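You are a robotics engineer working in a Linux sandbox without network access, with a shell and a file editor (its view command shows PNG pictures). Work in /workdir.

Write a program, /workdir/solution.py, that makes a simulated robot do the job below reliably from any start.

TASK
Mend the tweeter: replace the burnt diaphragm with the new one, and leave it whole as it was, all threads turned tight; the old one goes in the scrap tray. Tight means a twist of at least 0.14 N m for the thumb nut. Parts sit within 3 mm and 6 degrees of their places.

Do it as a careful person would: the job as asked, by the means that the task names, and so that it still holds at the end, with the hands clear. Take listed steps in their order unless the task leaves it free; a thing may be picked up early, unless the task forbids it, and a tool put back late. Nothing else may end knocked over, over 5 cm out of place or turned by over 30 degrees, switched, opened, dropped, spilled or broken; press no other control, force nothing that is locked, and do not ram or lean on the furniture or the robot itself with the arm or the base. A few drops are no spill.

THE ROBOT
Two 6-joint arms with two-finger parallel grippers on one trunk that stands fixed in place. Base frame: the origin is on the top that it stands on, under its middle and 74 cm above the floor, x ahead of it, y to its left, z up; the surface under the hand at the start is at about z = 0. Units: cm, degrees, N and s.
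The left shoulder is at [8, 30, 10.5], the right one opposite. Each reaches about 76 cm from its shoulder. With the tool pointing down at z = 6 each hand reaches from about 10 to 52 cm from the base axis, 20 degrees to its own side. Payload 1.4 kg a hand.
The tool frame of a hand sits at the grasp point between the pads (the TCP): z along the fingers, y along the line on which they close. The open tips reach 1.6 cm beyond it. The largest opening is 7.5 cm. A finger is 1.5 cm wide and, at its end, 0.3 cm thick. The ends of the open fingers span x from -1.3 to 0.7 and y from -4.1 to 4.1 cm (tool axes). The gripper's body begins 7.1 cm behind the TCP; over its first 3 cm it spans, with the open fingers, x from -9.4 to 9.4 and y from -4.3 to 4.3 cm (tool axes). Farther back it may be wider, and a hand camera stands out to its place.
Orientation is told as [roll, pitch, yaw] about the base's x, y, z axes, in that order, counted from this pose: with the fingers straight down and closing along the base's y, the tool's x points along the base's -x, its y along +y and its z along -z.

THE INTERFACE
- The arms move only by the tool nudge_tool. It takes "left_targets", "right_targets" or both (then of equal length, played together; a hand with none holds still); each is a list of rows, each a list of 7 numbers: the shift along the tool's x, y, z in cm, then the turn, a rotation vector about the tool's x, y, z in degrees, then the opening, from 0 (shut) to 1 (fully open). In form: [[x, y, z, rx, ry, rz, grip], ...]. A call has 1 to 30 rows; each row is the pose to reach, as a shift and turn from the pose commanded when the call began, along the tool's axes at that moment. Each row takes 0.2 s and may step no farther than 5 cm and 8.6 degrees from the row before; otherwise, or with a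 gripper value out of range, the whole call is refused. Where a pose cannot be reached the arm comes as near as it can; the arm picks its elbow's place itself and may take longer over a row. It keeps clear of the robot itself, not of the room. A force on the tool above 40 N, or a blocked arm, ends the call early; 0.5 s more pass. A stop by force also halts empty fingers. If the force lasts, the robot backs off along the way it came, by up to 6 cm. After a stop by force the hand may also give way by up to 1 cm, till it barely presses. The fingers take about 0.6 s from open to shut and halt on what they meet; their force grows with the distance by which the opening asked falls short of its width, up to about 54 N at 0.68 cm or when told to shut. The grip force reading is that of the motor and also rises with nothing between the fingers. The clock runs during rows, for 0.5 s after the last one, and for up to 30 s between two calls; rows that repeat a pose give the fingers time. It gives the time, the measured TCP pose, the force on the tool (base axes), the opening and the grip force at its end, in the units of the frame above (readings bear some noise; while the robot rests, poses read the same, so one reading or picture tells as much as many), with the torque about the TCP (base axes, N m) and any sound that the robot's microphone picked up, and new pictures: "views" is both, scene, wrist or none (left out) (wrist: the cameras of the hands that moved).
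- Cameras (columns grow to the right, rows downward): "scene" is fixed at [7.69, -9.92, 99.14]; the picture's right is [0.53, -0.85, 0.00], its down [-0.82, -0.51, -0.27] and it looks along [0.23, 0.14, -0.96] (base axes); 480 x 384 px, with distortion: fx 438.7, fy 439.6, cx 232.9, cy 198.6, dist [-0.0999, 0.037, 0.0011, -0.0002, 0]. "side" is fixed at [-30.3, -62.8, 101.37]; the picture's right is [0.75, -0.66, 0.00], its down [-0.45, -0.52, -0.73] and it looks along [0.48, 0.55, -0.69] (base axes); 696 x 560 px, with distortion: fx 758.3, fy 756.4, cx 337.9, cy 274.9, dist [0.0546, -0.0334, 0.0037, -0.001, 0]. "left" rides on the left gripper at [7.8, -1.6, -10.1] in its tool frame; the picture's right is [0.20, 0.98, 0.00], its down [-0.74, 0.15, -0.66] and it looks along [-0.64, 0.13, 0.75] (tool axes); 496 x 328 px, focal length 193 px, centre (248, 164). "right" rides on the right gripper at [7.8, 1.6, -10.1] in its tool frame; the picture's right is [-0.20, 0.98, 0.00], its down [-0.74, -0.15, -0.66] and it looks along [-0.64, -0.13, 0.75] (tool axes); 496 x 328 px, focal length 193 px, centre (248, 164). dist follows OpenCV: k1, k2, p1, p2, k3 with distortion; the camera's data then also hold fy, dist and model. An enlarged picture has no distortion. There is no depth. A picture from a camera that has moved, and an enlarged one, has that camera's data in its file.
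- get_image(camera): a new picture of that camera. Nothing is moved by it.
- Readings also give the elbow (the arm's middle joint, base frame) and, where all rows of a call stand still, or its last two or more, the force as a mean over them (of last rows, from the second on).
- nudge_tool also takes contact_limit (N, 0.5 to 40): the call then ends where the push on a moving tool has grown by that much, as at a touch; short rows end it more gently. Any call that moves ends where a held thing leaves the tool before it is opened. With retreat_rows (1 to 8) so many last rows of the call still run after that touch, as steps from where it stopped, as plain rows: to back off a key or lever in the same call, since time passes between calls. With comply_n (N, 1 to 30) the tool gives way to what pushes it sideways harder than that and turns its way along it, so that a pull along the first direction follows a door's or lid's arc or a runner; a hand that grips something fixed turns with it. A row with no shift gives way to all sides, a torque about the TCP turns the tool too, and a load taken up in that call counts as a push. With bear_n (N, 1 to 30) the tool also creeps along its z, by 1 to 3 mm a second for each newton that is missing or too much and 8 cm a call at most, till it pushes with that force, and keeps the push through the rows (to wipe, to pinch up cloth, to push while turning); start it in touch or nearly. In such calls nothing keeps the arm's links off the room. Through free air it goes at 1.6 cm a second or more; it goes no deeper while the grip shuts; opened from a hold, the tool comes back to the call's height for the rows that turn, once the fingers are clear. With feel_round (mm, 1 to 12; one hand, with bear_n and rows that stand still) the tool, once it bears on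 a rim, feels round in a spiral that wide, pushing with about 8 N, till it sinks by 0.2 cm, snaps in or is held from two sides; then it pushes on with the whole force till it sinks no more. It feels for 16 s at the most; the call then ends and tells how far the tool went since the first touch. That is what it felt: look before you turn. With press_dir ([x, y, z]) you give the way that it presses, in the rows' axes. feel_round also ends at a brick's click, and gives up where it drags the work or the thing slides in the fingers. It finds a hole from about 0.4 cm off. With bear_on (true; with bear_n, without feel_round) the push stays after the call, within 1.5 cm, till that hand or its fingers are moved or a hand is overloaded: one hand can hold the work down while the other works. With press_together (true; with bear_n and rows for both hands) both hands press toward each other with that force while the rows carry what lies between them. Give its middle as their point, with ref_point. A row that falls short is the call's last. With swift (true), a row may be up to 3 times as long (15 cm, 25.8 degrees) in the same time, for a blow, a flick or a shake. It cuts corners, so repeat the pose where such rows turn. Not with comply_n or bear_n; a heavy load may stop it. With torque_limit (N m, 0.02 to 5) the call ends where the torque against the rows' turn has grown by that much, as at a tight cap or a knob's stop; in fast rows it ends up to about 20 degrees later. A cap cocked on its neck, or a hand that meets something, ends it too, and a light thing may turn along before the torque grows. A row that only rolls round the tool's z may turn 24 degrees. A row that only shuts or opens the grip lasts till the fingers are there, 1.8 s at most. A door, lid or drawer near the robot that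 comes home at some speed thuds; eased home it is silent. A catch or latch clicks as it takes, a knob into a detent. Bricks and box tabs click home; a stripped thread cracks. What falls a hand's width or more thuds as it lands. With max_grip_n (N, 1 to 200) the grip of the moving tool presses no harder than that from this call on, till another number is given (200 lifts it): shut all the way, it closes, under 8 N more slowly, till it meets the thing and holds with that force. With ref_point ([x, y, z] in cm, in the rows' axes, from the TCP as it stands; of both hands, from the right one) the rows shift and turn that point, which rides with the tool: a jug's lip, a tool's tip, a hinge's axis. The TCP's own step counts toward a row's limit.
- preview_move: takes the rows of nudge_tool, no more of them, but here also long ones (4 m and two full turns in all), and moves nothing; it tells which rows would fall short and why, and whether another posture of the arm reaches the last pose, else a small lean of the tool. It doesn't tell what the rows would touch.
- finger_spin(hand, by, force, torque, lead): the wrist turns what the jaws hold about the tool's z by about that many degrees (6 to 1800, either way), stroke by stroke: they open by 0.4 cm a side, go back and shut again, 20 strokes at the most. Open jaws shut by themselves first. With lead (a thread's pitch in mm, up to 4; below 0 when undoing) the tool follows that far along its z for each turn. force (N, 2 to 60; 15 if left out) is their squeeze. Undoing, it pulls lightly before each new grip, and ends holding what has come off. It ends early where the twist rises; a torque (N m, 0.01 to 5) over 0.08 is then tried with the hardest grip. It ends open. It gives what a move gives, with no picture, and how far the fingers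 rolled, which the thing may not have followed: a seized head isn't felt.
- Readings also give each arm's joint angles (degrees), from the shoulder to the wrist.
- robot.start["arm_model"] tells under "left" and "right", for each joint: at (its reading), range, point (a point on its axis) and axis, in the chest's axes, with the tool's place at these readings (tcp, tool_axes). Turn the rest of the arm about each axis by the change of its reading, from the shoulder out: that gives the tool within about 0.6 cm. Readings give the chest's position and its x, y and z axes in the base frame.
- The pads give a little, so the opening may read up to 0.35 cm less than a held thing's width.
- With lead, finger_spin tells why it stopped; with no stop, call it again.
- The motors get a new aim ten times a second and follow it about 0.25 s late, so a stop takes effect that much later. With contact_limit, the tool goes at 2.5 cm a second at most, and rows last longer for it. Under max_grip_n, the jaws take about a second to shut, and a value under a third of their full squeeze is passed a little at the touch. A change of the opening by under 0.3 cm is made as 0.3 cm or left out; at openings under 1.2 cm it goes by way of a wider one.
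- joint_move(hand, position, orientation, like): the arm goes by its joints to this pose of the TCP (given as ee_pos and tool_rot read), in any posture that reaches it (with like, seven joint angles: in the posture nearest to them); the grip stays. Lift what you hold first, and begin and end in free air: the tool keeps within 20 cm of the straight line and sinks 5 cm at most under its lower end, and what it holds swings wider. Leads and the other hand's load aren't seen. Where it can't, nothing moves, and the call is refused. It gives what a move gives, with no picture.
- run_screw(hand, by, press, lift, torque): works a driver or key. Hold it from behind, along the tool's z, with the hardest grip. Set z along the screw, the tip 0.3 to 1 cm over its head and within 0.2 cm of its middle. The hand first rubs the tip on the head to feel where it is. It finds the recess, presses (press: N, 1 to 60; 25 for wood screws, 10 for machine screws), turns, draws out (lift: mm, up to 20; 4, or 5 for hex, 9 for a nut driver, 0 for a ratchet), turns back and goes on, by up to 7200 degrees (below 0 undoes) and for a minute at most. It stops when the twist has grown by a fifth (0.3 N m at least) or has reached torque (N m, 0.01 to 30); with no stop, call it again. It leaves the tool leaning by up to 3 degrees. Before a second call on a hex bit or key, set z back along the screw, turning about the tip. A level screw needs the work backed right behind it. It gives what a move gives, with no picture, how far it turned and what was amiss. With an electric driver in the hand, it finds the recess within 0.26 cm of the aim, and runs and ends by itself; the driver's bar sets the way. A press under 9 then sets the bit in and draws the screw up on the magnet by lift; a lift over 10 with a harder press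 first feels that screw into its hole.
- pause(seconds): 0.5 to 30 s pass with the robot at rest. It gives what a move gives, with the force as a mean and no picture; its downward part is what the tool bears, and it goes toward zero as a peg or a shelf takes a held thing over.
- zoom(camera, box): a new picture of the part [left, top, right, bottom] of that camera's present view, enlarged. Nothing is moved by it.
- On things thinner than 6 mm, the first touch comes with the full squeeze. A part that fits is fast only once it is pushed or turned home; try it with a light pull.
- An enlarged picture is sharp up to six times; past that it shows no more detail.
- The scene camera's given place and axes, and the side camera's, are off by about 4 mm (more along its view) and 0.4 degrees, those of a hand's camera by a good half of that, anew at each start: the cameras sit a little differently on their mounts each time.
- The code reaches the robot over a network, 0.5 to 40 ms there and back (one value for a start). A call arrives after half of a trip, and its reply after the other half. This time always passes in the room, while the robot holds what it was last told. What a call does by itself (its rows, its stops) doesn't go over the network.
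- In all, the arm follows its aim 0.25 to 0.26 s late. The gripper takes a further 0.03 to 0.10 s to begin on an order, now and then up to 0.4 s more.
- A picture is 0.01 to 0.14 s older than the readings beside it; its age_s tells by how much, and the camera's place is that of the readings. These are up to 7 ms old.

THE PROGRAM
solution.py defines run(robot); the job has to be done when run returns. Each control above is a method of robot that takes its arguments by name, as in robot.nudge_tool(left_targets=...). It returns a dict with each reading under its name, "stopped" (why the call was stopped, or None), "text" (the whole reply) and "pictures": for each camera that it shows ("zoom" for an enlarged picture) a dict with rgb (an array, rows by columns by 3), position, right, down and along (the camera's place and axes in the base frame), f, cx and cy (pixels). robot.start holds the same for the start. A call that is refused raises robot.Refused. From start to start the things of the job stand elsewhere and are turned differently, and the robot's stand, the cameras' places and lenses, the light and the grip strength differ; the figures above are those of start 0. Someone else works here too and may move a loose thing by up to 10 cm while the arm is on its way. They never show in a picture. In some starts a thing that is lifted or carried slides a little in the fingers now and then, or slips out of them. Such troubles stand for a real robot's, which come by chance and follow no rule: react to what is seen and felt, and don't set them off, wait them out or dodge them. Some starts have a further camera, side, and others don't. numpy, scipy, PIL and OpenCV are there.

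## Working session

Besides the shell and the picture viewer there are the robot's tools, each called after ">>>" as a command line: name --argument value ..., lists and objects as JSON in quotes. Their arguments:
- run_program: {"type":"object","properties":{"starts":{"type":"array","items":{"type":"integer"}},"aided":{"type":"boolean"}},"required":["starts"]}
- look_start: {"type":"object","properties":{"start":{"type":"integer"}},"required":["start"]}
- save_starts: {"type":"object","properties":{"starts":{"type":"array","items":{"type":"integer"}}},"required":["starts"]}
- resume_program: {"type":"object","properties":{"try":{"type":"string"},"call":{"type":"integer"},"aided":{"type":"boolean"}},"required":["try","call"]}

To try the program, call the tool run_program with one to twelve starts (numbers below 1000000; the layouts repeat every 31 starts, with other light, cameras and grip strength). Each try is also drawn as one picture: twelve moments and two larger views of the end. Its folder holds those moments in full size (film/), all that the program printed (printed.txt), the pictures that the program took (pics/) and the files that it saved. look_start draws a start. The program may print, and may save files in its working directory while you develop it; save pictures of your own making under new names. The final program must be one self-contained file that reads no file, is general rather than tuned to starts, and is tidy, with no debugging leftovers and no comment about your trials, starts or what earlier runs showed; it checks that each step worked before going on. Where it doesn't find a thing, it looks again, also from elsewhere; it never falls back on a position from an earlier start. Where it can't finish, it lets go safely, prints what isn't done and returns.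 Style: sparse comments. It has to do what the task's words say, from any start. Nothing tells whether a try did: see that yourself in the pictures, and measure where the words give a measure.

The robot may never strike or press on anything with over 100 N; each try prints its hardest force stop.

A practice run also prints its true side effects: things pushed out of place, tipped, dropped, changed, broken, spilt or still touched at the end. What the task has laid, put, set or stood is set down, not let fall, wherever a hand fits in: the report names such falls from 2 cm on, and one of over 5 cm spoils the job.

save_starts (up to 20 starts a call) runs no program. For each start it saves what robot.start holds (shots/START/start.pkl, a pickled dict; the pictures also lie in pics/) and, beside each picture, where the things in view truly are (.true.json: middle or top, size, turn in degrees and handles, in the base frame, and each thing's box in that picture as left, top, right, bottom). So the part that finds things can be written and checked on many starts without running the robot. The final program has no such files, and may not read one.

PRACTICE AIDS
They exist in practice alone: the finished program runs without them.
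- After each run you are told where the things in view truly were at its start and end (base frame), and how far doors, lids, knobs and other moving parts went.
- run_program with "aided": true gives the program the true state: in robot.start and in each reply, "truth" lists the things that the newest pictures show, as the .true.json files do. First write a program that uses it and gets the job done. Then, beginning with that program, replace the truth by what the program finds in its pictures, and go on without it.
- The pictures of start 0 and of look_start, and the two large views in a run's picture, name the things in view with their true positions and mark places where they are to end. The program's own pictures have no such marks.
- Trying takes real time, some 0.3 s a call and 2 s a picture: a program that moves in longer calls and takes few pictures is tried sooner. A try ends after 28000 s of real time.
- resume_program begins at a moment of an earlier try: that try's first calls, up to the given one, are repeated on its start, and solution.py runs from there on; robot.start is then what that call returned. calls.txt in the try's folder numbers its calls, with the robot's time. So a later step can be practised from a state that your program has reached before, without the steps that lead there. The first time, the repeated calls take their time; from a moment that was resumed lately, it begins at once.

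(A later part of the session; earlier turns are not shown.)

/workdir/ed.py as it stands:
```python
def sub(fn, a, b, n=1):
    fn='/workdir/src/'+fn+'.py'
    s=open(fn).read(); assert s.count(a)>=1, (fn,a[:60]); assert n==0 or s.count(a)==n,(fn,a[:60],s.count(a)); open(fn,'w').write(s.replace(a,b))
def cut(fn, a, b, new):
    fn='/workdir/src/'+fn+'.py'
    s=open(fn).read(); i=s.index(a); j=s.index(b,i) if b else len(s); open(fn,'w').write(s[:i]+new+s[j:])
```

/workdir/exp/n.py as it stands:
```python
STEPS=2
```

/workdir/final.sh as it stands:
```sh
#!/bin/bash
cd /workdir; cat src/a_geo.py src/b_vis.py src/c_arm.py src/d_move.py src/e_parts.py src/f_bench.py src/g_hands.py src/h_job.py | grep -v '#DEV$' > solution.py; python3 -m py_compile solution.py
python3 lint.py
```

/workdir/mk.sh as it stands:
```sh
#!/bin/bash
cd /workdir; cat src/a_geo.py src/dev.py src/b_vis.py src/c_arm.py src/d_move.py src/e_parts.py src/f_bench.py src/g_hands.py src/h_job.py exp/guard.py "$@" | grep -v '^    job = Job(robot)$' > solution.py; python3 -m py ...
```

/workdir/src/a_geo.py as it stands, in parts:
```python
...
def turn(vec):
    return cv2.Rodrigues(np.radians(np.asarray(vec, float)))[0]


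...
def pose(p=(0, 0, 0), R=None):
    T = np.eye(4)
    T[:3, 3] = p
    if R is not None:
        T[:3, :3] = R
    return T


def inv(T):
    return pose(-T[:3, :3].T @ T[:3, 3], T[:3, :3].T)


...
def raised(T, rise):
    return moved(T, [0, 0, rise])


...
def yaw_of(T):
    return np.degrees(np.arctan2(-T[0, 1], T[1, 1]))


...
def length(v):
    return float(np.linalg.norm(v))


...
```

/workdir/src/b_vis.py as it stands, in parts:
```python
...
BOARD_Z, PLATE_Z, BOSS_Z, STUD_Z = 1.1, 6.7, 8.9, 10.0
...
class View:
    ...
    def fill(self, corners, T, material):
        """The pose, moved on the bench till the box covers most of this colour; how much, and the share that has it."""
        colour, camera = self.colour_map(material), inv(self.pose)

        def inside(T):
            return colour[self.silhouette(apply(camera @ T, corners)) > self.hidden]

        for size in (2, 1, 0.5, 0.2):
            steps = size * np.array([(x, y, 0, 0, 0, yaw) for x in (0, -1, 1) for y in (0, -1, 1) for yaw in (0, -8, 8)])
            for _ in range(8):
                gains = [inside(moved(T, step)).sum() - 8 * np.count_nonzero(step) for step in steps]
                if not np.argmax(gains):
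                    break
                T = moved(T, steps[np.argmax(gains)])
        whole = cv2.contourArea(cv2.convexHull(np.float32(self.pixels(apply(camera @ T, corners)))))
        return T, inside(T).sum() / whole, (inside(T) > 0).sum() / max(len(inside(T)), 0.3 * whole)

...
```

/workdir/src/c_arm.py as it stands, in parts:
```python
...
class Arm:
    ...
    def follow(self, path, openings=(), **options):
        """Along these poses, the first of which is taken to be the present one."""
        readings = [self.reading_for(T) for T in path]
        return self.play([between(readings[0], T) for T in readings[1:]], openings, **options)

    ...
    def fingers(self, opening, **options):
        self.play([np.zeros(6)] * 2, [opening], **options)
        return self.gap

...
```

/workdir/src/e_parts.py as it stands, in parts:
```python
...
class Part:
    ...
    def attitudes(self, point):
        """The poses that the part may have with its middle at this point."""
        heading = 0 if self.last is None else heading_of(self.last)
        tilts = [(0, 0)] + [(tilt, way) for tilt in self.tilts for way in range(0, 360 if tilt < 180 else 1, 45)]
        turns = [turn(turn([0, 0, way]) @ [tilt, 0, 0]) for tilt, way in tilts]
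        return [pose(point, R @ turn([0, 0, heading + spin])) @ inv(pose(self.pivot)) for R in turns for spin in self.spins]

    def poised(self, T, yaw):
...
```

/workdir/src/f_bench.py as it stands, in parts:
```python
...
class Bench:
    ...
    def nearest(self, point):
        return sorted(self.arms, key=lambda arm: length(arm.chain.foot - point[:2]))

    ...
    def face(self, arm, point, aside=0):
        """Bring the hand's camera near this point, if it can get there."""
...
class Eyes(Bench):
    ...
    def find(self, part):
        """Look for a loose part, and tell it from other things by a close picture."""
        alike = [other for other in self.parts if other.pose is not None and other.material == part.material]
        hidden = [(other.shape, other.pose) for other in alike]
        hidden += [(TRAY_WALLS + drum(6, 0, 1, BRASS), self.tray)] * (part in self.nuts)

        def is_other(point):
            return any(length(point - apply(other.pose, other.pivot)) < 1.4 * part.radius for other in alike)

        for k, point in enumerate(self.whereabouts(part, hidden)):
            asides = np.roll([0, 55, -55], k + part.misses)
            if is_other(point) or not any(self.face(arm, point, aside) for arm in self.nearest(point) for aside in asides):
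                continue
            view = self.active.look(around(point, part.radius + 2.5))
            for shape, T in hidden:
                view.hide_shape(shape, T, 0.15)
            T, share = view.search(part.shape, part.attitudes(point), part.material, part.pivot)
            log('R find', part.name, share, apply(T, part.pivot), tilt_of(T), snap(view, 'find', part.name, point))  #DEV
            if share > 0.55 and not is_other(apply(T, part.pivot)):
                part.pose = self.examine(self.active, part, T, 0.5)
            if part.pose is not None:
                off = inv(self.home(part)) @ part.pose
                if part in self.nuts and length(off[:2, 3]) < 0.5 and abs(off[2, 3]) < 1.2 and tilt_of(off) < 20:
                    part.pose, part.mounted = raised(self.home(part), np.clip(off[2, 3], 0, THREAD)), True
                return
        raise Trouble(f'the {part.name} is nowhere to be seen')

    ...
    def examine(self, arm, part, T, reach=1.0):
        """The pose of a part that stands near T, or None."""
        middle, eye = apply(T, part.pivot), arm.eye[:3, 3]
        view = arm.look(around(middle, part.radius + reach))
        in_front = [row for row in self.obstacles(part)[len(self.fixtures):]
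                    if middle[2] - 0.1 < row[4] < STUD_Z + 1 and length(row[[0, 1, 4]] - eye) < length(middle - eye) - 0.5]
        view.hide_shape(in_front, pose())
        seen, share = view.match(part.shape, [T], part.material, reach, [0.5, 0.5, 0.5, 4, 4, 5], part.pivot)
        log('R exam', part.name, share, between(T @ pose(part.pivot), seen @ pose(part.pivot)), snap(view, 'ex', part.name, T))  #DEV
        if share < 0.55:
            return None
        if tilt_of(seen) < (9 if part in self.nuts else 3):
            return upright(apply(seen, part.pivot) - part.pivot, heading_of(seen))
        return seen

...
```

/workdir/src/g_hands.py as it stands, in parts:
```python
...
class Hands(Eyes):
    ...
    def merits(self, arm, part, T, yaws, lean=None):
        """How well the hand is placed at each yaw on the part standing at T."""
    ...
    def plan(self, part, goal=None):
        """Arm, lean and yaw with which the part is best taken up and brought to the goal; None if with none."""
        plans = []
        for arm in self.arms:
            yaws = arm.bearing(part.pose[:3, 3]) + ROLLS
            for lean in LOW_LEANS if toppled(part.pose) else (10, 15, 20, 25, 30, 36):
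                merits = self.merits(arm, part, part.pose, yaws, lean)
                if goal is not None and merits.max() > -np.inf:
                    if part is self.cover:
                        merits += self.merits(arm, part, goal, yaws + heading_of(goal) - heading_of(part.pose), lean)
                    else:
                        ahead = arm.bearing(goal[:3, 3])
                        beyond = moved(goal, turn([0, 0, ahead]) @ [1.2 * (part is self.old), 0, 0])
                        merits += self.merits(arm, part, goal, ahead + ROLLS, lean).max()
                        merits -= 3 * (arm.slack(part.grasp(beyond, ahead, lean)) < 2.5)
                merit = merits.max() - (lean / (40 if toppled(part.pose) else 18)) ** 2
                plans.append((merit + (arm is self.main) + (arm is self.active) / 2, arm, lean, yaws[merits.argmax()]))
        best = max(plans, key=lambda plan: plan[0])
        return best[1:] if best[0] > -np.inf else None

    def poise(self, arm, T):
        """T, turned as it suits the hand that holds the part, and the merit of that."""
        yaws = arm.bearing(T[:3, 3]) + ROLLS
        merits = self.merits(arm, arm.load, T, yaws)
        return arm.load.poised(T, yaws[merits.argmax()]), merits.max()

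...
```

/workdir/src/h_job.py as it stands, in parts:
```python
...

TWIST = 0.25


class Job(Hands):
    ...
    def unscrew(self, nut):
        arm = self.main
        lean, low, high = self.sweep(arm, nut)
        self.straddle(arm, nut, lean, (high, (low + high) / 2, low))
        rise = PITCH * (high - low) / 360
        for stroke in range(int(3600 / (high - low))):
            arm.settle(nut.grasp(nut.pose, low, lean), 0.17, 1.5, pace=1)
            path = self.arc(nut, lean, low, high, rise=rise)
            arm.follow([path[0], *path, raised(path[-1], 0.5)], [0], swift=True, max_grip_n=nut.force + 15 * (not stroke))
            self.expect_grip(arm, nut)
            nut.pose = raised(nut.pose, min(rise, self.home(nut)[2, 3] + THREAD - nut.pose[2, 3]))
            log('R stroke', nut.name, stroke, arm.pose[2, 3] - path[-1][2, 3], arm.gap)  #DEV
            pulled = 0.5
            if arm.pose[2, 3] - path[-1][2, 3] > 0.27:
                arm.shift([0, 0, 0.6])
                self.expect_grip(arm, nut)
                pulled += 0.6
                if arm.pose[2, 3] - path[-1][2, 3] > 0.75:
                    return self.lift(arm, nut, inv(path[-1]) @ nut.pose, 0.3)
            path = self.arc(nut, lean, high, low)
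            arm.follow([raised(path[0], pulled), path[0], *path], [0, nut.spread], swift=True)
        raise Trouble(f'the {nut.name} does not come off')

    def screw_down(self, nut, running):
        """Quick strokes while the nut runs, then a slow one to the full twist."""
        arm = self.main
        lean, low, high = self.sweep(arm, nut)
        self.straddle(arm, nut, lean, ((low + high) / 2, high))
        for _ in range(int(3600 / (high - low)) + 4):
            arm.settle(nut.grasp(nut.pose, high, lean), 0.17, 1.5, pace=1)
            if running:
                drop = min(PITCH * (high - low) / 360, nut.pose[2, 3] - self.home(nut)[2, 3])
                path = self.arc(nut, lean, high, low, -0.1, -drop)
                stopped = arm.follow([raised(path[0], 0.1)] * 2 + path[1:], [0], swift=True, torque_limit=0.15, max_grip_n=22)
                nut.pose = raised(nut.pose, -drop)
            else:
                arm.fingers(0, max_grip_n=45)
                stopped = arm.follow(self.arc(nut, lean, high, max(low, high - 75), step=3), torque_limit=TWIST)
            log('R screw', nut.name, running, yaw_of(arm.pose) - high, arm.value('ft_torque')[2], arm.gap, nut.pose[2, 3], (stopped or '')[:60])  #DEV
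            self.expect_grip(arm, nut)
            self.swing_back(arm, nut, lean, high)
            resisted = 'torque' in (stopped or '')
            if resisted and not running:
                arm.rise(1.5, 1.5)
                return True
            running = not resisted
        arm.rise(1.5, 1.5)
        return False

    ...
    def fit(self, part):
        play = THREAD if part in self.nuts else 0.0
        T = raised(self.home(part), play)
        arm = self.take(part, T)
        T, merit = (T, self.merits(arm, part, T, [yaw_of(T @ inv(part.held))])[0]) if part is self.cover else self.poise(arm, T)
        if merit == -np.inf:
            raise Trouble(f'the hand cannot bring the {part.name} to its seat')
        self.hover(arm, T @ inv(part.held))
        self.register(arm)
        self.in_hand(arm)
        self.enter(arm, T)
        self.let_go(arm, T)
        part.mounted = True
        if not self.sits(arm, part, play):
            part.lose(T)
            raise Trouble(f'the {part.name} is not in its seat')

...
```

```bash
cd /workdir; cat > t.py <<'EOF'
from ed import *
sub('b_vis', "steps = size * np.array([(x, y, 0, 0, 0, yaw) for x in (0, -1, 1) for y in (0, -1, 1) for yaw in (0, -8, 8)])",
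 "steps = size * np.array([(x, y, 0, 0, 0, 8 * yaw) for x, y, yaw in product((0, -1, 1), repeat=3)])")
sub('e_parts', "        return [pose(point, R @ turn([0, 0, heading + spin])) @ inv(pose(self.pivot)) for R in turns for spin in self.spins]",
 """        return [pose(point, R @ turn([0, 0, heading + spin])) @ inv(pose(self.pivot))
                for R, spin in product(turns, self.spins)]""")
sub('f_bench', """            asides = np.roll([0, 55, -55], k + part.misses)
            if is_other(point) or not any(self.face(arm, point, aside) for arm in self.nearest(point) for aside in asides):
""", """            ways = product(self.nearest(point), np.roll([0, 55, -55], k + part.misses))
            if is_other(point) or not any(self.face(arm, point, aside) for arm, aside in ways):
""")
sub('f_bench', """                    if middle[2] - 0.1 < row[4] < STUD_Z + 1 and length(row[[0, 1, 4]] - eye) < length(middle - eye) - 0.5]
""", """                    if middle[2] - 0.1 < row[4] < STUD_Z + 1
                    and length(row[[0, 1, 4]] - eye) < length(middle - eye) - 0.5]
""")
sub('h_job', """            arm.follow([path[0], *path, raised(path[-1], 0.5)], [0], swift=True, max_grip_n=nut.force + 15 * (not stroke))
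""", """            squeeze = nut.force if stroke else HARD_GRIP
            arm.follow([path[0], *path, raised(path[-1], 0.5)], [0], swift=True, max_grip_n=squeeze)
""")
sub('h_job', """                stopped = arm.follow([raised(path[0], 0.1)] * 2 + path[1:], [0], swift=True, torque_limit=0.15, max_grip_n=22)
""", """                path[:1] = [raised(path[0], 0.1)] * 2
                stopped = arm.follow(path, [0], swift=True, torque_limit=SNUG, max_grip_n=LIGHT_GRIP)
""")
sub('h_job', "arm.fingers(0, max_grip_n=45)", "arm.fingers(0, max_grip_n=HARD_GRIP)")
sub('h_job', "torque_limit=TWIST", "torque_limit=TIGHT")
sub('h_job', "TWIST = 0.25\n", "SNUG, TIGHT = 0.15, 0.25  # N m\nLIGHT_GRIP, HARD_GRIP = 22, 45\n")
sub('h_job', """        T, merit = (T, self.merits(arm, part, T, [yaw_of(T @ inv(part.held))])[0]) if part is self.cover else self.poise(arm, T)
""", """        if part is self.cover:
            merit = self.merits(arm, part, T, [yaw_of(T @ inv(part.held))])[0]
        else:
            T, merit = self.poise(arm, T)
""")
EOF
python3 t.py; ./final.sh; ./mk.sh; python3 mock.py 28 5; rm -f s[0-9][0-9][0-9]_*.jpg s[0-9][0-9][0-9]_*.pkl log.txt; cat summ.py
```

```text
1694 lines
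unused top []
unused methods []
unused attrs set()
28 The tweeter is mended.;    short 0 t 380 cpu 27 r10 r10 r15 r10 r10 r10 r10 ['[ -6.45 -11.5    1.2 ]'] [['-84.00', '84.00']]
5 The tweeter is mended.;    short 0 t 386 cpu 30 l10 r10 l10 l10 l10 l10 l10 ['[ -6.45 -11.5    1.2 ]'] [['-77.00', '84.00']]
import sys,glob,re,numpy as np
def vec(l): return np.array(re.findall(r'\[([-\d. e+]+)\]',l)[-1].split(),float)
for d in sorted(glob.glob(f'runs/{sys.argv[1]}_start*'),key=lambda d:int(d.split('start')[1])):
    L=[l.rstrip() for l in open(d+'/log.txt')]; R=[l.split('] R ')[1] for l in L if '] R ' in l]
    g=lambda k:[r for r in R if r.startswith(k)]
    sh=lambda k:[float(re.search(r' (\d\.\d\d) ',r).group(1)) for r in g(k)] or [9]
    st=''.join(str(len([r for r in g('stroke') if f'nut {k}' in r]))+',' for k in (1,2,3))
    sc=' '.join(''.join(('r' if 'True' in r else 's').upper() if 'torque' in r else ('r' if 'True' in r else 's') for r in g('screw') if f'nut {k}' in r).replace('r'*8,'8') for k in (1,2,3))
    slow=[abs(round(float(r.split()[5]))%360-360*(round(float(r.split()[5]))%360>180)) for r in g('screw') if 'False' in r]
    F=max(np.linalg.norm(eval(re.search(r' F (\[.*?\])',l).group(1))) for l in L if ' F [' in l)
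    print(d.split('start')[1],'sight %.2f exam %.2f inh %.2f(%d)'%(min(sh('sight')),min(sh('exam')),min(sh('inhand')),sum(s<.6 for s in sh('inhand'))),'str',st,'enter',len(g('enter')),'felt',len(g('felt')),'seated',len(g('seated')),sc,slow,'F %.0f'%F,'sits',np.max([np.abs(vec(r)) for r in g('sits')] or [[0]],0),'reach',sum('out of reach' in l for l in L),'push',sum('the push' in l or 'contact' in l.split('gap')[-1] for l in L),[r[8:] for r in g('TROUBLE')][:4] if len(sys.argv)>2 else len(g('TROUBLE')))
```

>>> run_program --starts '[214,200,203,208,209,215,218,222,225,228,229,235]'

```text
start 214: the program ran to its end; ended at 948 s after 558 calls; force stops 0; side effects: none; picture: runs/026_start214/film.png
truly, at the start (base frame, cm): new diaphragm middle [32.3, 11.1, 2.1], turned 95.0 degrees; back cover middle [32.0, -2.5, 8.5], turned -90.0 degrees; thumb nut middle [28.9, -6.5, 9.6], turned -90.0 degrees; thumb nut middle [35.8, -2.5, 9.6], turned -90.0 degrees; thumb nut middle [28.9, 1.5, 9.6], turned -90.0 degrees; scrap tray top [35.2, -24.0, 1.5], turned -93.0 degrees; scrap tray middle [35.2, -24.0, 2.4], turned -93.0 degrees; tweeter magnet middle [31.2, -2.5, 5.6], turned -90.0 degrees; brown job board middle [30.7, -2.5, 1.0], turned -90.0 degrees; tweeter leaflet middle [56.7, -2.6, 13.3], turned -92.0 degrees
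truly, at the end (base frame, cm): new diaphragm middle [31.3, -2.6, 7.1], turned 60.0 degrees; back cover middle [32.1, -2.5, 8.5], turned -90.0 degrees; thumb nut middle [28.9, -6.5, 9.6], turned -169.0 degrees; thumb nut middle [35.8, -2.5, 9.6], turned -162.0 degrees; thumb nut middle [28.9, 1.5, 9.6], turned 10.0 degrees; burnt diaphragm middle [35.8, -24.0, 2.5], turned -89.0 degrees; scrap tray top [35.2, -24.0, 1.5], turned -93.0 degrees; scrap tray middle [35.2, -24.0, 2.4], turned -93.0 degrees; valve carton middle [16.2, -95.8, 1.2], turned -10.0 degrees
The tweeter is mended.

start 200: the program ran to its end; ended at 954 s after 595 calls; force stops 0; side effects: none; picture: runs/026_start200/film.png
truly, at the start (base frame, cm): new diaphragm middle [29.6, 20.5, 2.1], turned -175.0 degrees; back cover middle [32.0, 2.5, 8.5], turned -90.0 degrees; thumb nut middle [28.9, -1.5, 9.6], turned -90.0 degrees; thumb nut middle [35.8, 2.5, 9.6], turned -90.0 degrees; thumb nut middle [28.9, 6.5, 9.6], turned -90.0 degrees; scrap tray top [35.2, -19.0, 1.5], turned -93.0 degrees; scrap tray middle [35.2, -19.0, 2.4], turned -93.0 degrees; tweeter magnet middle [31.2, 2.5, 5.6], turned -90.0 degrees; brown job board middle [30.7, 2.5, 1.0], turned -90.0 degrees; tweeter leaflet middle [57.5, 3.6, 13.3], turned -91.0 degrees
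truly, at the end (base frame, cm): new diaphragm middle [31.2, 2.5, 7.1], turned -156.0 degrees; back cover middle [32.0, 2.5, 8.5], turned -90.0 degrees; thumb nut middle [28.9, -1.5, 9.6], turned -147.0 degrees; thumb nut middle [35.8, 2.5, 9.6], turned -74.0 degrees; thumb nut middle [28.9, 6.5, 9.6], turned -166.0 degrees; burnt diaphragm middle [35.5, -19.1, 2.5], turned -69.0 degrees; scrap tray top [35.2, -19.0, 1.5], turned -93.0 degrees; valve carton middle [16.2, -90.8, 1.2], turned -10.0 degrees; scrap tray middle [35.2, -19.0, 2.4], turned -93.0 degrees
The tweeter is mended.

start 203: the program ran to its end; ended at 938 s after 596 calls; force stops 0; side effects: none; picture: runs/026_start203/film.png
truly, at the start (base frame, cm): new diaphragm middle [34.8, 15.2, 2.1], turned 98.0 degrees; back cover middle [32.0, 2.5, 8.5], turned -90.0 degrees; thumb nut middle [28.9, -1.5, 9.6], turned -90.0 degrees; thumb nut middle [35.8, 2.5, 9.6], turned -90.0 degrees; thumb nut middle [28.9, 6.5, 9.6], turned -90.0 degrees; scrap tray top [35.2, -19.0, 1.5], turned -93.0 degrees; scrap tray middle [35.2, -19.0, 2.4], turned -93.0 degrees; tweeter magnet middle [31.2, 2.5, 5.6], turned -90.0 degrees; brown job board middle [30.7, 2.5, 1.0], turned -90.0 degrees; tweeter leaflet middle [56.0, 2.5, 13.3], turned -90.0 degrees
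truly, at the end (base frame, cm): new diaphragm middle [31.1, 2.6, 7.1], turned 121.0 degrees; back cover middle [32.0, 2.5, 8.5], turned -90.0 degrees; thumb nut middle [28.9, -1.5, 9.6], turned -112.0 degrees; thumb nut middle [35.8, 2.5, 9.6], turned 154.0 degrees; thumb nut middle [28.9, 6.5, 9.6], turned -160.0 degrees; burnt diaphragm middle [35.5, -19.1, 2.5], turned -68.0 degrees; scrap tray top [35.2, -19.0, 1.5], turned -93.0 degrees; valve carton middle [16.2, -90.8, 1.2], turned -10.0 degrees; scrap tray middle [35.2, -19.0, 2.4], turned -93.0 degrees
The tweeter is mended.

start 208: the program ran to its end; ended at 938 s after 580 calls; force stops 0; side effects: none; picture: runs/026_start208/film.png
truly, at the start (base frame, cm): new diaphragm middle [19.5, 0.7, 2.1], turned -88.0 degrees; back cover middle [32.0, 7.5, 8.5], turned -90.0 degrees; thumb nut middle [28.9, 3.5, 9.6], turned -90.0 degrees; thumb nut middle [35.8, 7.5, 9.6], turned -90.0 degrees; thumb nut middle [28.9, 11.5, 9.6], turned -90.0 degrees; scrap tray top [35.2, -14.0, 1.5], turned -93.0 degrees; scrap tray middle [35.2, -14.0, 2.4], turned -93.0 degrees; tweeter magnet middle [31.2, 7.5, 5.6], turned -90.0 degrees; brown job board middle [30.7, 7.5, 1.0], turned -90.0 degrees; tweeter leaflet middle [56.0, 7.5, 13.3], turned -90.0 degrees
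truly, at the end (base frame, cm): back cover middle [32.0, 7.5, 8.5], turned -90.0 degrees; thumb nut middle [28.9, 3.5, 9.6], turned 170.0 degrees; thumb nut middle [35.8, 7.5, 9.6], turned -154.0 degrees; thumb nut middle [28.9, 11.5, 9.6], turned -155.0 degrees; burnt diaphragm middle [36.6, -14.1, 2.5], turned -65.0 degrees; scrap tray top [35.2, -14.0, 1.5], turned -93.0 degrees; valve carton middle [16.2, -85.8, 1.2], turned -10.0 degrees; brown mailer left inner wall middle [4.7, -95.7, 0.2], turned to -0.0 degrees (shut 90.0, open 0.0)
truly, parts that move: brown mailer left inner wall turns from 90 (shut) to 0 (open) degrees: -0 at the start, -0 to -0 on the way, -0 at the end
The tweeter is mended.

start 209: the program ran to its end; ended at 1003 s after 627 calls; force stops 0; side effects: none; picture: runs/026_start209/film.png
truly, at the start (base frame, cm): new diaphragm middle [24.9, 7.3, 2.1], turned -138.0 degrees; back cover middle [37.0, 7.5, 8.5], turned -90.0 degrees; thumb nut middle [33.9, 3.5, 9.6], turned -90.0 degrees; thumb nut middle [40.8, 7.5, 9.6], turned -90.0 degrees; thumb nut middle [33.9, 11.5, 9.6], turned -90.0 degrees; scrap tray top [40.2, -14.0, 1.5], turned -93.0 degrees; scrap tray middle [40.2, -14.0, 2.4], turned -93.0 degrees; tweeter magnet middle [36.2, 7.5, 5.6], turned -90.0 degrees; brown job board middle [35.7, 7.5, 1.0], turned -90.0 degrees; tweeter leaflet middle [61.9, 7.5, 13.3], turned -91.0 degrees
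truly, at the end (base frame, cm): back cover middle [37.0, 7.5, 8.5], turned -90.0 degrees; thumb nut middle [33.9, 3.5, 9.6], turned -149.0 degrees; thumb nut middle [40.8, 7.5, 9.6], turned -163.0 degrees; thumb nut middle [33.9, 11.5, 9.6], turned -71.0 degrees; burnt diaphragm middle [41.1, -14.2, 2.5], turned -68.0 degrees; scrap tray top [40.2, -14.0, 1.5], turned -93.0 degrees; valve carton middle [21.2, -85.8, 1.2], turned -10.0 degrees; brown mailer left inner wall middle [9.7, -95.7, 0.2], turned to -0.0 degrees (shut 90.0, open 0.0)
truly, parts that move: brown mailer left inner wall turns from 90 (shut) to 0 (open) degrees: -0 at the start, -0 to -0 on the way, -0 at the end
The tweeter is mended.

start 215: the program ran to its end; ended at 969 s after 590 calls; force stops 0; side effects: none; picture: runs/026_start215/film.png
truly, at the start (base frame, cm): new diaphragm middle [44.9, 6.9, 2.1], turned 38.0 degrees; back cover middle [37.0, -7.5, 8.5], turned -90.0 degrees; thumb nut middle [33.9, -11.5, 9.6], turned -90.0 degrees; thumb nut middle [40.8, -7.5, 9.6], turned -90.0 degrees; thumb nut middle [33.9, -3.5, 9.6], turned -90.0 degrees; scrap tray top [40.2, -29.0, 1.5], turned -93.0 degrees; scrap tray middle [40.2, -29.0, 2.4], turned -93.0 degrees; tweeter magnet middle [36.2, -7.5, 5.6], turned -90.0 degrees; brown job board middle [35.7, -7.5, 1.0], turned -90.0 degrees; tweeter leaflet middle [62.7, -10.5, 13.3], turned -90.0 degrees
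truly, at the end (base frame, cm): new diaphragm middle [36.2, -7.4, 7.1], turned 84.0 degrees; back cover middle [37.1, -7.5, 8.5], turned -90.0 degrees; thumb nut middle [33.9, -11.5, 9.6], turned -128.0 degrees; thumb nut middle [40.8, -7.5, 9.6], turned -174.0 degrees; thumb nut middle [33.9, -3.5, 9.6], turned -131.0 degrees; burnt diaphragm middle [40.7, -28.7, 2.5], turned -88.0 degrees; scrap tray top [40.2, -29.0, 1.5], turned -93.0 degrees; scrap tray middle [40.2, -29.0, 2.4], turned -93.0 degrees
The tweeter is mended.

start 218: the program ran to its end; ended at 1060 s after 653 calls; force stops 0; side effects: none; picture: runs/026_start218/film.png
truly, at the start (base frame, cm): new diaphragm middle [30.5, 17.6, 2.1], turned 124.0 degrees; back cover middle [32.0, 2.5, 8.5], turned -90.0 degrees; thumb nut middle [28.9, -1.5, 9.6], turned -90.0 degrees; thumb nut middle [35.8, 2.5, 9.6], turned -90.0 degrees; thumb nut middle [28.9, 6.5, 9.6], turned -90.0 degrees; scrap tray top [35.2, -19.0, 1.5], turned -93.0 degrees; scrap tray middle [35.2, -19.0, 2.4], turned -93.0 degrees; tweeter leaflet middle [56.8, 5.6, 13.3], turned -89.0 degrees; tweeter magnet middle [31.2, 2.5, 5.6], turned -90.0 degrees; brown job board middle [30.7, 2.5, 1.0], turned -90.0 degrees
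truly, at the end (base frame, cm): back cover middle [32.0, 2.5, 8.5], turned -90.0 degrees; thumb nut middle [28.9, -1.5, 9.6], turned 176.0 degrees; thumb nut middle [35.8, 2.5, 9.6], turned -53.0 degrees; thumb nut middle [28.9, 6.5, 9.6], turned -73.0 degrees; burnt diaphragm middle [35.9, -19.1, 2.5], turned -70.0 degrees; scrap tray top [35.2, -19.0, 1.5], turned -93.0 degrees; valve carton middle [16.2, -90.8, 1.2], turned -10.0 degrees; scrap tray middle [35.2, -19.0, 2.4], turned -93.0 degrees
the back cover slipped out of the fingers
The tweeter is mended.

start 222: the program ran to its end; ended at 1026 s after 657 calls; force stops 0; side effects: none; picture: runs/026_start222/film.png
truly, at the start (base frame, cm): new diaphragm middle [25.9, 20.0, 2.1], turned -116.0 degrees; back cover middle [32.0, 2.5, 8.5], turned -90.0 degrees; thumb nut middle [28.9, -1.5, 9.6], turned -90.0 degrees; thumb nut middle [35.8, 2.5, 9.6], turned -90.0 degrees; thumb nut middle [28.9, 6.5, 9.6], turned -90.0 degrees; scrap tray top [35.2, -19.0, 1.5], turned -93.0 degrees; scrap tray middle [35.2, -19.0, 2.4], turned -93.0 degrees; tweeter magnet middle [31.2, 2.5, 5.6], turned -90.0 degrees; brown job board middle [30.7, 2.5, 1.0], turned -90.0 degrees; tweeter leaflet middle [56.0, 2.5, 13.3], turned -90.0 degrees
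truly, at the end (base frame, cm): back cover middle [32.0, 2.5, 8.5], turned -90.0 degrees; thumb nut middle [28.9, -1.5, 9.6], turned -156.0 degrees; thumb nut middle [35.8, 2.5, 9.6], turned -142.0 degrees; thumb nut middle [28.9, 6.5, 9.6], turned 63.0 degrees; burnt diaphragm middle [35.8, -19.0, 2.5], turned -71.0 degrees; scrap tray top [35.2, -19.0, 1.5], turned -93.0 degrees; valve carton middle [16.2, -90.8, 1.2], turned -10.0 degrees; scrap tray middle [35.2, -19.0, 2.4], turned -93.0 degrees
The tweeter is mended.

start 225: the program ran to its end; ended at 1052 s after 656 calls; force stops 0; side effects: none; picture: runs/026_start225/film.png
truly, at the start (base frame, cm): new diaphragm middle [27.4, 15.0, 2.1], turned -148.0 degrees; back cover middle [32.0, 2.5, 8.5], turned -90.0 degrees; thumb nut middle [28.9, -1.5, 9.6], turned -90.0 degrees; thumb nut middle [35.8, 2.5, 9.6], turned -90.0 degrees; thumb nut middle [28.9, 6.5, 9.6], turned -90.0 degrees; scrap tray top [35.2, -19.0, 1.5], turned -93.0 degrees; scrap tray middle [35.2, -19.0, 2.4], turned -93.0 degrees; tweeter magnet middle [31.2, 2.5, 5.6], turned -90.0 degrees; brown job board middle [30.7, 2.5, 1.0], turned -90.0 degrees; tweeter leaflet middle [57.0, 3.3, 13.3], turned -90.0 degrees
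truly, at the end (base frame, cm): back cover middle [32.1, 2.5, 8.5], turned -90.0 degrees; thumb nut middle [28.9, -1.4, 9.6], turned -101.0 degrees; thumb nut middle [35.8, 2.5, 9.6], turned 66.0 degrees; thumb nut middle [28.9, 6.5, 9.6], turned 107.0 degrees; burnt diaphragm middle [36.2, -19.1, 2.5], turned -134.0 degrees; scrap tray top [35.2, -19.0, 1.5], turned -93.0 degrees; valve carton middle [16.2, -90.8, 1.2], turned -10.0 degrees; scrap tray middle [35.2, -19.0, 2.4], turned -93.0 degrees
the burnt diaphragm slipped out of the fingers
the thumb nut 2 slipped out of the fingers
The tweeter is mended.

start 228: the program ran to its end; ended at 989 s after 622 calls; force stops 0; side effects: none; picture: runs/026_start228/film.png
truly, at the start (base frame, cm): new diaphragm middle [30.3, 9.5, 2.1], turned 13.0 degrees; back cover middle [32.0, -2.5, 8.5], turned -90.0 degrees; thumb nut middle [28.9, -6.5, 9.6], turned -90.0 degrees; thumb nut middle [35.8, -2.5, 9.6], turned -90.0 degrees; thumb nut middle [28.9, 1.5, 9.6], turned -90.0 degrees; scrap tray top [35.2, -24.0, 1.5], turned -93.0 degrees; scrap tray middle [35.2, -24.0, 2.4], turned -93.0 degrees; tweeter magnet middle [31.2, -2.5, 5.6], turned -90.0 degrees; tweeter leaflet middle [57.4, -4.9, 13.3], turned -90.0 degrees; brown job board middle [30.7, -2.5, 1.0], turned -90.0 degrees
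truly, at the end (base frame, cm): new diaphragm middle [31.3, -2.5, 7.1], turned -102.0 degrees; back cover middle [32.1, -2.5, 8.5], turned -90.0 degrees; thumb nut middle [28.9, -6.5, 9.6], turned -163.0 degrees; thumb nut middle [35.8, -2.5, 9.6], turned -148.0 degrees; thumb nut middle [28.9, 1.5, 9.6], turned -83.0 degrees; burnt diaphragm middle [35.8, -24.1, 2.5], turned -88.0 degrees; scrap tray top [35.2, -24.0, 1.5], turned -93.0 degrees; scrap tray middle [35.2, -24.0, 2.4], turned -93.0 degrees; valve carton middle [16.2, -95.8, 1.2], turned -10.0 degrees
The tweeter is mended.

start 229: the program ran to its end; ended at 952 s after 581 calls; force stops 0; side effects: none; picture: runs/026_start229/film.png
truly, at the start (base frame, cm): new diaphragm middle [41.1, 25.9, 2.1], turned 41.0 degrees; back cover middle [32.0, 7.5, 8.5], turned -90.0 degrees; thumb nut middle [28.9, 3.5, 9.6], turned -90.0 degrees; thumb nut middle [35.8, 7.5, 9.6], turned -90.0 degrees; thumb nut middle [28.9, 11.5, 9.6], turned -90.0 degrees; scrap tray top [35.2, -14.0, 1.5], turned -93.0 degrees; scrap tray middle [35.2, -14.0, 2.4], turned -93.0 degrees; tweeter magnet middle [31.2, 7.5, 5.6], turned -90.0 degrees; tweeter leaflet middle [56.9, 10.3, 13.3], turned -90.0 degrees; brown job board middle [30.7, 7.5, 1.0], turned -90.0 degrees
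truly, at the end (base frame, cm): new diaphragm middle [31.3, 7.5, 7.1], turned 36.0 degrees; back cover middle [32.0, 7.5, 8.5], turned -91.0 degrees; thumb nut middle [28.9, 3.5, 9.6], turned 175.0 degrees; thumb nut middle [35.8, 7.5, 9.6], turned -61.0 degrees; thumb nut middle [28.9, 11.5, 9.6], turned -154.0 degrees; burnt diaphragm middle [35.8, -14.0, 2.5], turned -95.0 degrees; scrap tray top [35.2, -14.0, 1.5], turned -93.0 degrees; valve carton middle [16.2, -85.8, 1.2], turned -10.0 degrees; brown mailer left inner wall middle [4.7, -95.7, 0.2], turned to -0.0 degrees (shut 90.0, open 0.0)
truly, parts that move: brown mailer left inner wall turns from 90 (shut) to 0 (open) degrees: -0 at the start, -0 to -0 on the way, -0 at the end
the thumb nut 1 is not where it was
The tweeter is mended.

start 235: the program ran to its end; ended at 925 s after 571 calls; force stops 0; side effects: none; picture: runs/026_start235/film.png
truly, at the start (base frame, cm): new diaphragm middle [31.5, 38.2, 2.1], turned 12.0 degrees; back cover middle [32.0, 12.5, 8.5], turned -90.0 degrees; thumb nut middle [28.9, 8.5, 9.6], turned -90.0 degrees; thumb nut middle [35.8, 12.5, 9.6], turned -90.0 degrees; thumb nut middle [28.9, 16.5, 9.6], turned -90.0 degrees; scrap tray top [35.2, -9.0, 1.5], turned -93.0 degrees; tweeter magnet middle [31.2, 12.5, 5.6], turned -90.0 degrees; brown job board middle [30.7, 12.5, 1.0], turned -90.0 degrees; scrap tray middle [35.2, -9.0, 2.4], turned -93.0 degrees; tweeter leaflet middle [56.9, 10.0, 13.3], turned -89.0 degrees
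truly, at the end (base frame, cm): back cover middle [32.1, 12.5, 8.5], turned -90.0 degrees; thumb nut middle [28.9, 8.5, 9.6], turned 163.0 degrees; thumb nut middle [35.8, 12.5, 9.6], turned -148.0 degrees; thumb nut middle [28.9, 16.5, 9.6], turned -148.0 degrees; burnt diaphragm middle [35.6, -9.2, 2.5], turned -123.0 degrees; scrap tray top [35.2, -9.0, 1.5], turned -93.0 degrees; valve carton middle [16.2, -80.8, 1.2], turned -10.0 degrees; brown mailer left inner wall middle [4.7, -90.7, 0.2], turned to -0.0 degrees (shut 90.0, open 0.0); brown mailer left wall top middle [4.7, -93.8, 0.2], turned to -0.0 degrees (shut 90.0, open 0.0); brown mailer left lid wing middle [20.7, -99.0, 0.2], turned to 0.0 degrees (shut 90.0, open 0.0); brown mailer left back ear middle [12.6, -98.1, 0.2], turned to 0.0 degrees (shut 90.0, open 0.0)
truly, parts that move: brown mailer left inner wall turns from 90 (shut) to 0 (open) degrees: -0 at the start, -0 to -0 on the way, -0 at the end; brown mailer left lid wing turns from 90 (shut) to 0 (open) degrees: 0 at the start, 0 to 0 on the way, 0 at the end; brown mailer left back ear turns from 90 (shut) to 0 (open) degrees: 0 at the start, 0 to 0 on the way, 0 at the end; brown mailer left outer wall turns from 90 (shut) to 0 (open) degrees: -0 at the start, -0 to -0 on the way, -0 at the end; brown mailer left wall top turns from 90 (shut) to 0 (open) degrees: -0 at the start, -0 to -0 on the way, -0 at the end
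The tweeter is mended.
```

```bash
cd /workdir; cp solution.py sol_026.py; python3 summ.py 026 | cut -c1-230; for s in 218 225 229; do echo == $s; grep -n "TROUBLE" -A7 runs/026_start$s/log.txt | grep "\] R " | cut -c1-150; done; cat runs/026_start218/printed.txt | head
```

```text
200 sight 0.76 exam 0.82 inh 0.71(0) str 11,10,10, enter 5 felt 0 seated 5 8rrRSS 8rRSS 8rRSS [10, 8, 25, 1, 7, 3] F 15 sits [0.08 0.08 0.6 ] reach 0 push 0 0
203 sight 0.74 exam 0.80 inh 0.67(0) str 12,10,11, enter 5 felt 0 seated 5 8rRSS 8rRSS 8rrRSS [2, 3, 27, 4, 3, 3] F 15 sits [0.09 0.07 0.56] reach 0 push 0 0
208 sight 0.75 exam 0.81 inh 0.75(0) str 10,10,10, enter 6 felt 0 seated 5 8rRSS 8rRSS 8rrRSS [3, 3, 27, 5, 4, 3] F 17 sits [0.06 0.11 0.59] reach 0 push 0 0
209 sight 0.75 exam 0.84 inh 0.79(0) str 15,11,14, enter 5 felt 0 seated 5 8rrrrrrrRSS 8rrRSS 8rrrrrRSS [26, 7, 9, 27, 7, 9] F 16 sits [0.07 0.11 0.61] reach 0 push 0 0
214 sight 0.75 exam 0.83 inh 0.86(0) str 10,11,10, enter 5 felt 0 seated 5 8rRSS 8rrRSS 8rrRSS [9, 16, 8, 3, 17, 8] F 17 sits [0.14 0.04 0.6 ] reach 0 push 0 0
215 sight 0.69 exam 0.83 inh 0.68(0) str 16,10,10, enter 5 felt 0 seated 5 8rrrrrrrRSS 8rrRSS 8rRSS [6, 9, 5, 6, 9, 4] F 14 sits [0.1  0.12 0.59] reach 0 push 0 0
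218 sight 0.74 exam 0.82 inh 0.81(0) str 15,11,15, enter 5 felt 0 seated 5 8rrrrrrrRSS 8rrRSS 8rrrrrrrRSS [5, 10, 3, 3, 4, 2] F 15 sits [0.08 0.08 0.59] reach 0 push 0 1
222 sight 0.76 exam 0.79 inh 0.81(0) str 16,10,14, enter 6 felt 0 seated 5 8rrrrrrRSS 8rrRSS 8rrrrrRSS [6, 6, 9, 1, 3, 3] F 17 sits [0.08 0.07 0.61] reach 0 push 0 0
225 sight 0.77 exam 0.70 inh 0.82(0) str 11,10,11, enter 5 felt 0 seated 5 8rRSS 8rRSS 8rrRSS [4, 3, 9, 3, 3, 10] F 17 sits [0.1  0.12 0.58] reach 0 push 0 2
228 sight 0.77 exam 0.85 inh 0.87(0) str 15,14,10, enter 5 felt 0 seated 5 8rrrrrrrRSS 8rrrrrrRSS 8rrRSS [3, 6, 10, 2, 2, 2] F 14 sits [0.07 0.12 0.6 ] reach 0 push 0 0
229 sight 0.73 exam 0.00 inh 0.72(0) str 10,10,10, enter 5 felt 0 seated 5 8rRSS 8rRSS 8rRSS [1, 3, 22, 2, 4, 24] F 17 sits [0.04 0.12 0.55] reach 0 push 0 1
235 sight 0.74 exam 0.83 inh 0.76(0) str 10,10,10, enter 5 felt 0 seated 5 8rRSS 8rRSS 8rRSS [3, 3, 4, 4, 4, 2] F 17 sits [0.09 0.11 0.6 ] reach 0 push 0 0
== 218
292:[216 418s] R TROUBLE the back cover slipped out of the fingers
295-[218 420s] R checkpoint s 218
298-[220 422s] R find back cover 0.97 [32.12  2.83  8.81] 0.28 s045_find
299-[221 422s] R exam back cover 0.93 [ 0.01  0.03  0.03 -0.04  0.5   0.09] s046_ex
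== 225
297:[223 436s] R TROUBLE the burnt diaphragm slipped out of the fingers
301-[226 440s] R checkpoint s 226
304-[229 444s] R patches 2 [(0.06, array([34.5 , -9.25,  2.48]))] s051_survey
565:[432 714s] R TROUBLE the thumb nut 2 slipped out of the fingers
569-[435 718s] R checkpoint s 435
572-[438 723s] R patches 1 [(0.27, array([22.5 ,  9.75,  1.94]))] s120_survey
== 229
391:[292 501s] R TROUBLE the thumb nut 1 is not where it was
394-[294 503s] R checkpoint s 294
397-[296 505s] R find thumb nut 1 0.00 [34.22 18.61  1.94] 0.00 s087_find
the back cover slipped out of the fingers
The tweeter is mended.
```

```bash
cd /workdir; for s in 229 209; do echo == $s; grep "R screw" runs/026_start$s/log.txt | grep -i "torque" | cut -c1-150; done; grep -B3 -A1 "R screw thumb nut 3 False" runs/026_start229/log.txt | cut -c1-330
```

```text
== 229
[373 635s] R screw thumb nut 1 True -176.42 -0.13 1.83 8.90 stopped in row 12 (left hand): the torque grew by the amount
[376 640s] R screw thumb nut 1 False -1.34 -0.07 1.77 8.90 stopped in row 3 (left hand): the torque grew by the amount 
[448 758s] R screw thumb nut 2 True -180.61 -0.13 1.80 8.90 stopped in row 12 (left hand): the torque grew by the amount
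[451 764s] R screw thumb nut 2 False -2.92 -0.03 1.74 8.90 stopped in row 3 (left hand): the torque grew by the amount 
[526 887s] R screw thumb nut 3 True -155.34 -0.15 1.80 8.90 stopped in row 11 (left hand): the torque grew by the amount
[529 894s] R screw thumb nut 3 False -21.79 -0.07 1.77 8.90 stopped in row 10 (left hand): the torque grew by the amount
[544 910s] R screw thumb nut 1 False -1.71 -0.10 1.77 8.90 stopped in row 3 (left hand): the torque grew by the amount 
[558 926s] R screw thumb nut 2 False -3.76 -0.04 1.77 8.90 stopped in row 3 (left hand): the torque grew by the amount 
[572 943s] R screw thumb nut 3 False -23.87 -0.04 1.77 8.90 stopped in row 10 (left hand): the torque grew by the amount
== 209
[402 658s] R screw thumb nut 1 True -22.37 -0.10 1.82 8.90 stopped in row 4 (left hand): the torque grew by the amount 
[406 665s] R screw thumb nut 1 False -25.60 -0.06 1.76 8.90 stopped in row 11 (left hand): the torque grew by the amount
[481 786s] R screw thumb nut 2 True -91.70 -0.17 1.79 8.90 stopped in row 7 (left hand): the torque grew by the amount 
[484 792s] R screw thumb nut 2 False -7.10 -0.09 1.79 8.90 stopped in row 4 (left hand): the torque grew by the amount 
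[572 937s] R screw thumb nut 3 True -136.86 -0.10 1.79 8.90 stopped in row 10 (left hand): the torque grew by the amount
[576 944s] R screw thumb nut 3 False -9.16 -0.02 1.79 8.90 stopped in row 5 (left hand): the torque grew by the amount 
[590 961s] R screw thumb nut 1 False -27.47 -0.04 1.79 8.90 stopped in row 12 (left hand): the torque grew by the amount
[604 977s] R screw thumb nut 2 False -7.35 -0.03 1.79 8.90 stopped in row 4 (left hand): the torque grew by the amount 
[618 994s] R screw thumb nut 3 False -9.19 -0.04 1.76 8.90 stopped in row 5 (left hand): the torque grew by the amount 
[527 890s]     . nudge_ l 10>[  -0.56    0.2     0.1   -27.21   -0.55 -153.01    0.43] {'swift': True} p [28.93  3.69 11.11] [ 1.5 -8.5 66.7] F [1.1, -0.9, 1.1] Tz -0.02 gap 3.21 0.10 q 80.60 112.80  
[528 892s]     . nudge_ l 2>[0. 0. 0. 0. 0. 0. 0.] {'max_grip_n': 45} p [29.01  3.73 11.09] [ 1.8 -8.7 67.1] F [-2.8, 2.3, -0.1] Tz 0.03 gap 1.89 42.50 q 81.00 113.20  left_mean force: [-2.57, 2.31, 0.18] | right_mean force: [-0.12, 0.05, 0.02]
[529 894s]     . nudge_ l 26>[-0.02  0.33  0.06 13.44 -0.37 73.95  0.  ] {'torque_limit': 0.25} p [28.98  3.8  11.07] [ 0.8 -8.6 44.3] F [1.4, -0.4, 0.9] Tz -0.07 gap 1.77 36.10 q 76.80 90.10 stopped in row 10 (left hand): the torque grew by the amount asked; the commanded pose is now the measured one stopped in row 10 (left han
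[529 894s] R screw thumb nut 3 False -21.79 -0.07 1.77 8.90 stopped in row 10 (left hand): the torque grew by the amount
[530 896s]     . nudge_ l 4>[ -0.09  -0.07  -0.03  -4.06   0.01 -21.49   0.43] {'swift': True} p [29.05  3.8  11.08] [ 1.5 -9.2 66.5] F [-0.6, 2.2, -1.0] Tz 0.00 gap 3.18 0.00 q 80.90 112.80  
--
[570 938s]     . nudge_ l 2>[ 0.18  0.16  1.12 -0.24  0.03  0.37  0.43] {'contact_limit': 18} p [29.02  3.85 11.08] [ 1.2 -8.3 66.2] F [2.1, -1.7, 1.3] Tz -0.03 gap 3.18 0.00 q 80.00 112.00  
[571 940s]     . nudge_ l 2>[0. 0. 0. 0. 0. 0. 0.] {'max_grip_n': 45} p [29.    3.81 11.05] [ 1.2 -8.1 66.1] F [-1.9, 2.1, 0.6] Tz 0.02 gap 1.89 42.80 q 79.80 111.90  left_mean force: [-0.68, 0.6, 0.11] | right_mean force: [-0.07, -0.21, -0.03]
[572 943s]     . nudge_ l 26>[ 0.06  0.36  0.03 12.91  0.48 73.9   0.  ] {'torque_limit': 0.25} p [29.05  3.87 11.05] [ 0.2 -7.9 42.2] F [0.6, 0.2, 0.3] Tz -0.04 gap 1.77 35.90 q 75.60 87.40 stopped in row 10 (left hand): the torque grew by the amount asked; the commanded pose is now the measured one stopped in row 10 (left hand
[572 943s] R screw thumb nut 3 False -23.87 -0.04 1.77 8.90 stopped in row 10 (left hand): the torque grew by the amount
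[573 944s]     . nudge_ l 4>[ -0.12  -0.07  -0.04  -4.28  -0.23 -23.53   0.43] {'swift': True} p [29.18  3.83 11.11] [ 1.  -8.2 66.3] F [2.6, -2.9, 1.2] Tz -0.03 gap 3.15 0.00 q 79.90 111.90  
```

```bash
cd /workdir; echo "DROPS.update(p=.65,most=3,tr=0,tw=.02,names=('cover','diaphragm'),seed=1)" > exp/n.py; ./mk.sh exp/drop.py exp/n.py; cat dr.py
```

```text
import sys,glob,re
for d in sorted(glob.glob(f'runs/{sys.argv[1]}_start*')):
    if len(sys.argv)>2 and d.split('start')[1] not in sys.argv[2:]: continue
    out=[]
    for l in open(d+'/log.txt'):
        m=re.match(r'\[(\d+) \d+s\] R (DROP|TROUBLE|NODROP|CRASH)(.*)',l)
        if m:
            t=re.sub(r'\s+',' ',m.group(3)).replace('the ','').replace('thumb ','').replace('back ','').replace('diaphragm','dia')
            if 'slipped' in t and out and out[-1][1].startswith('DROP'): continue
            t=('DROP' if m.group(2)=='DROP' else '')+re.sub(r'(\.\d)\d',r'\1',t)
            if out and out[-1][1]==t: out[-1][2]+=1
            else: out.append([m.group(1),t,1])
    print(d.split('start')[1]+':',' |'.join(f'{c}:{t}'+(f' x{n}' if n>1 else '') for c,t,n in out))
```

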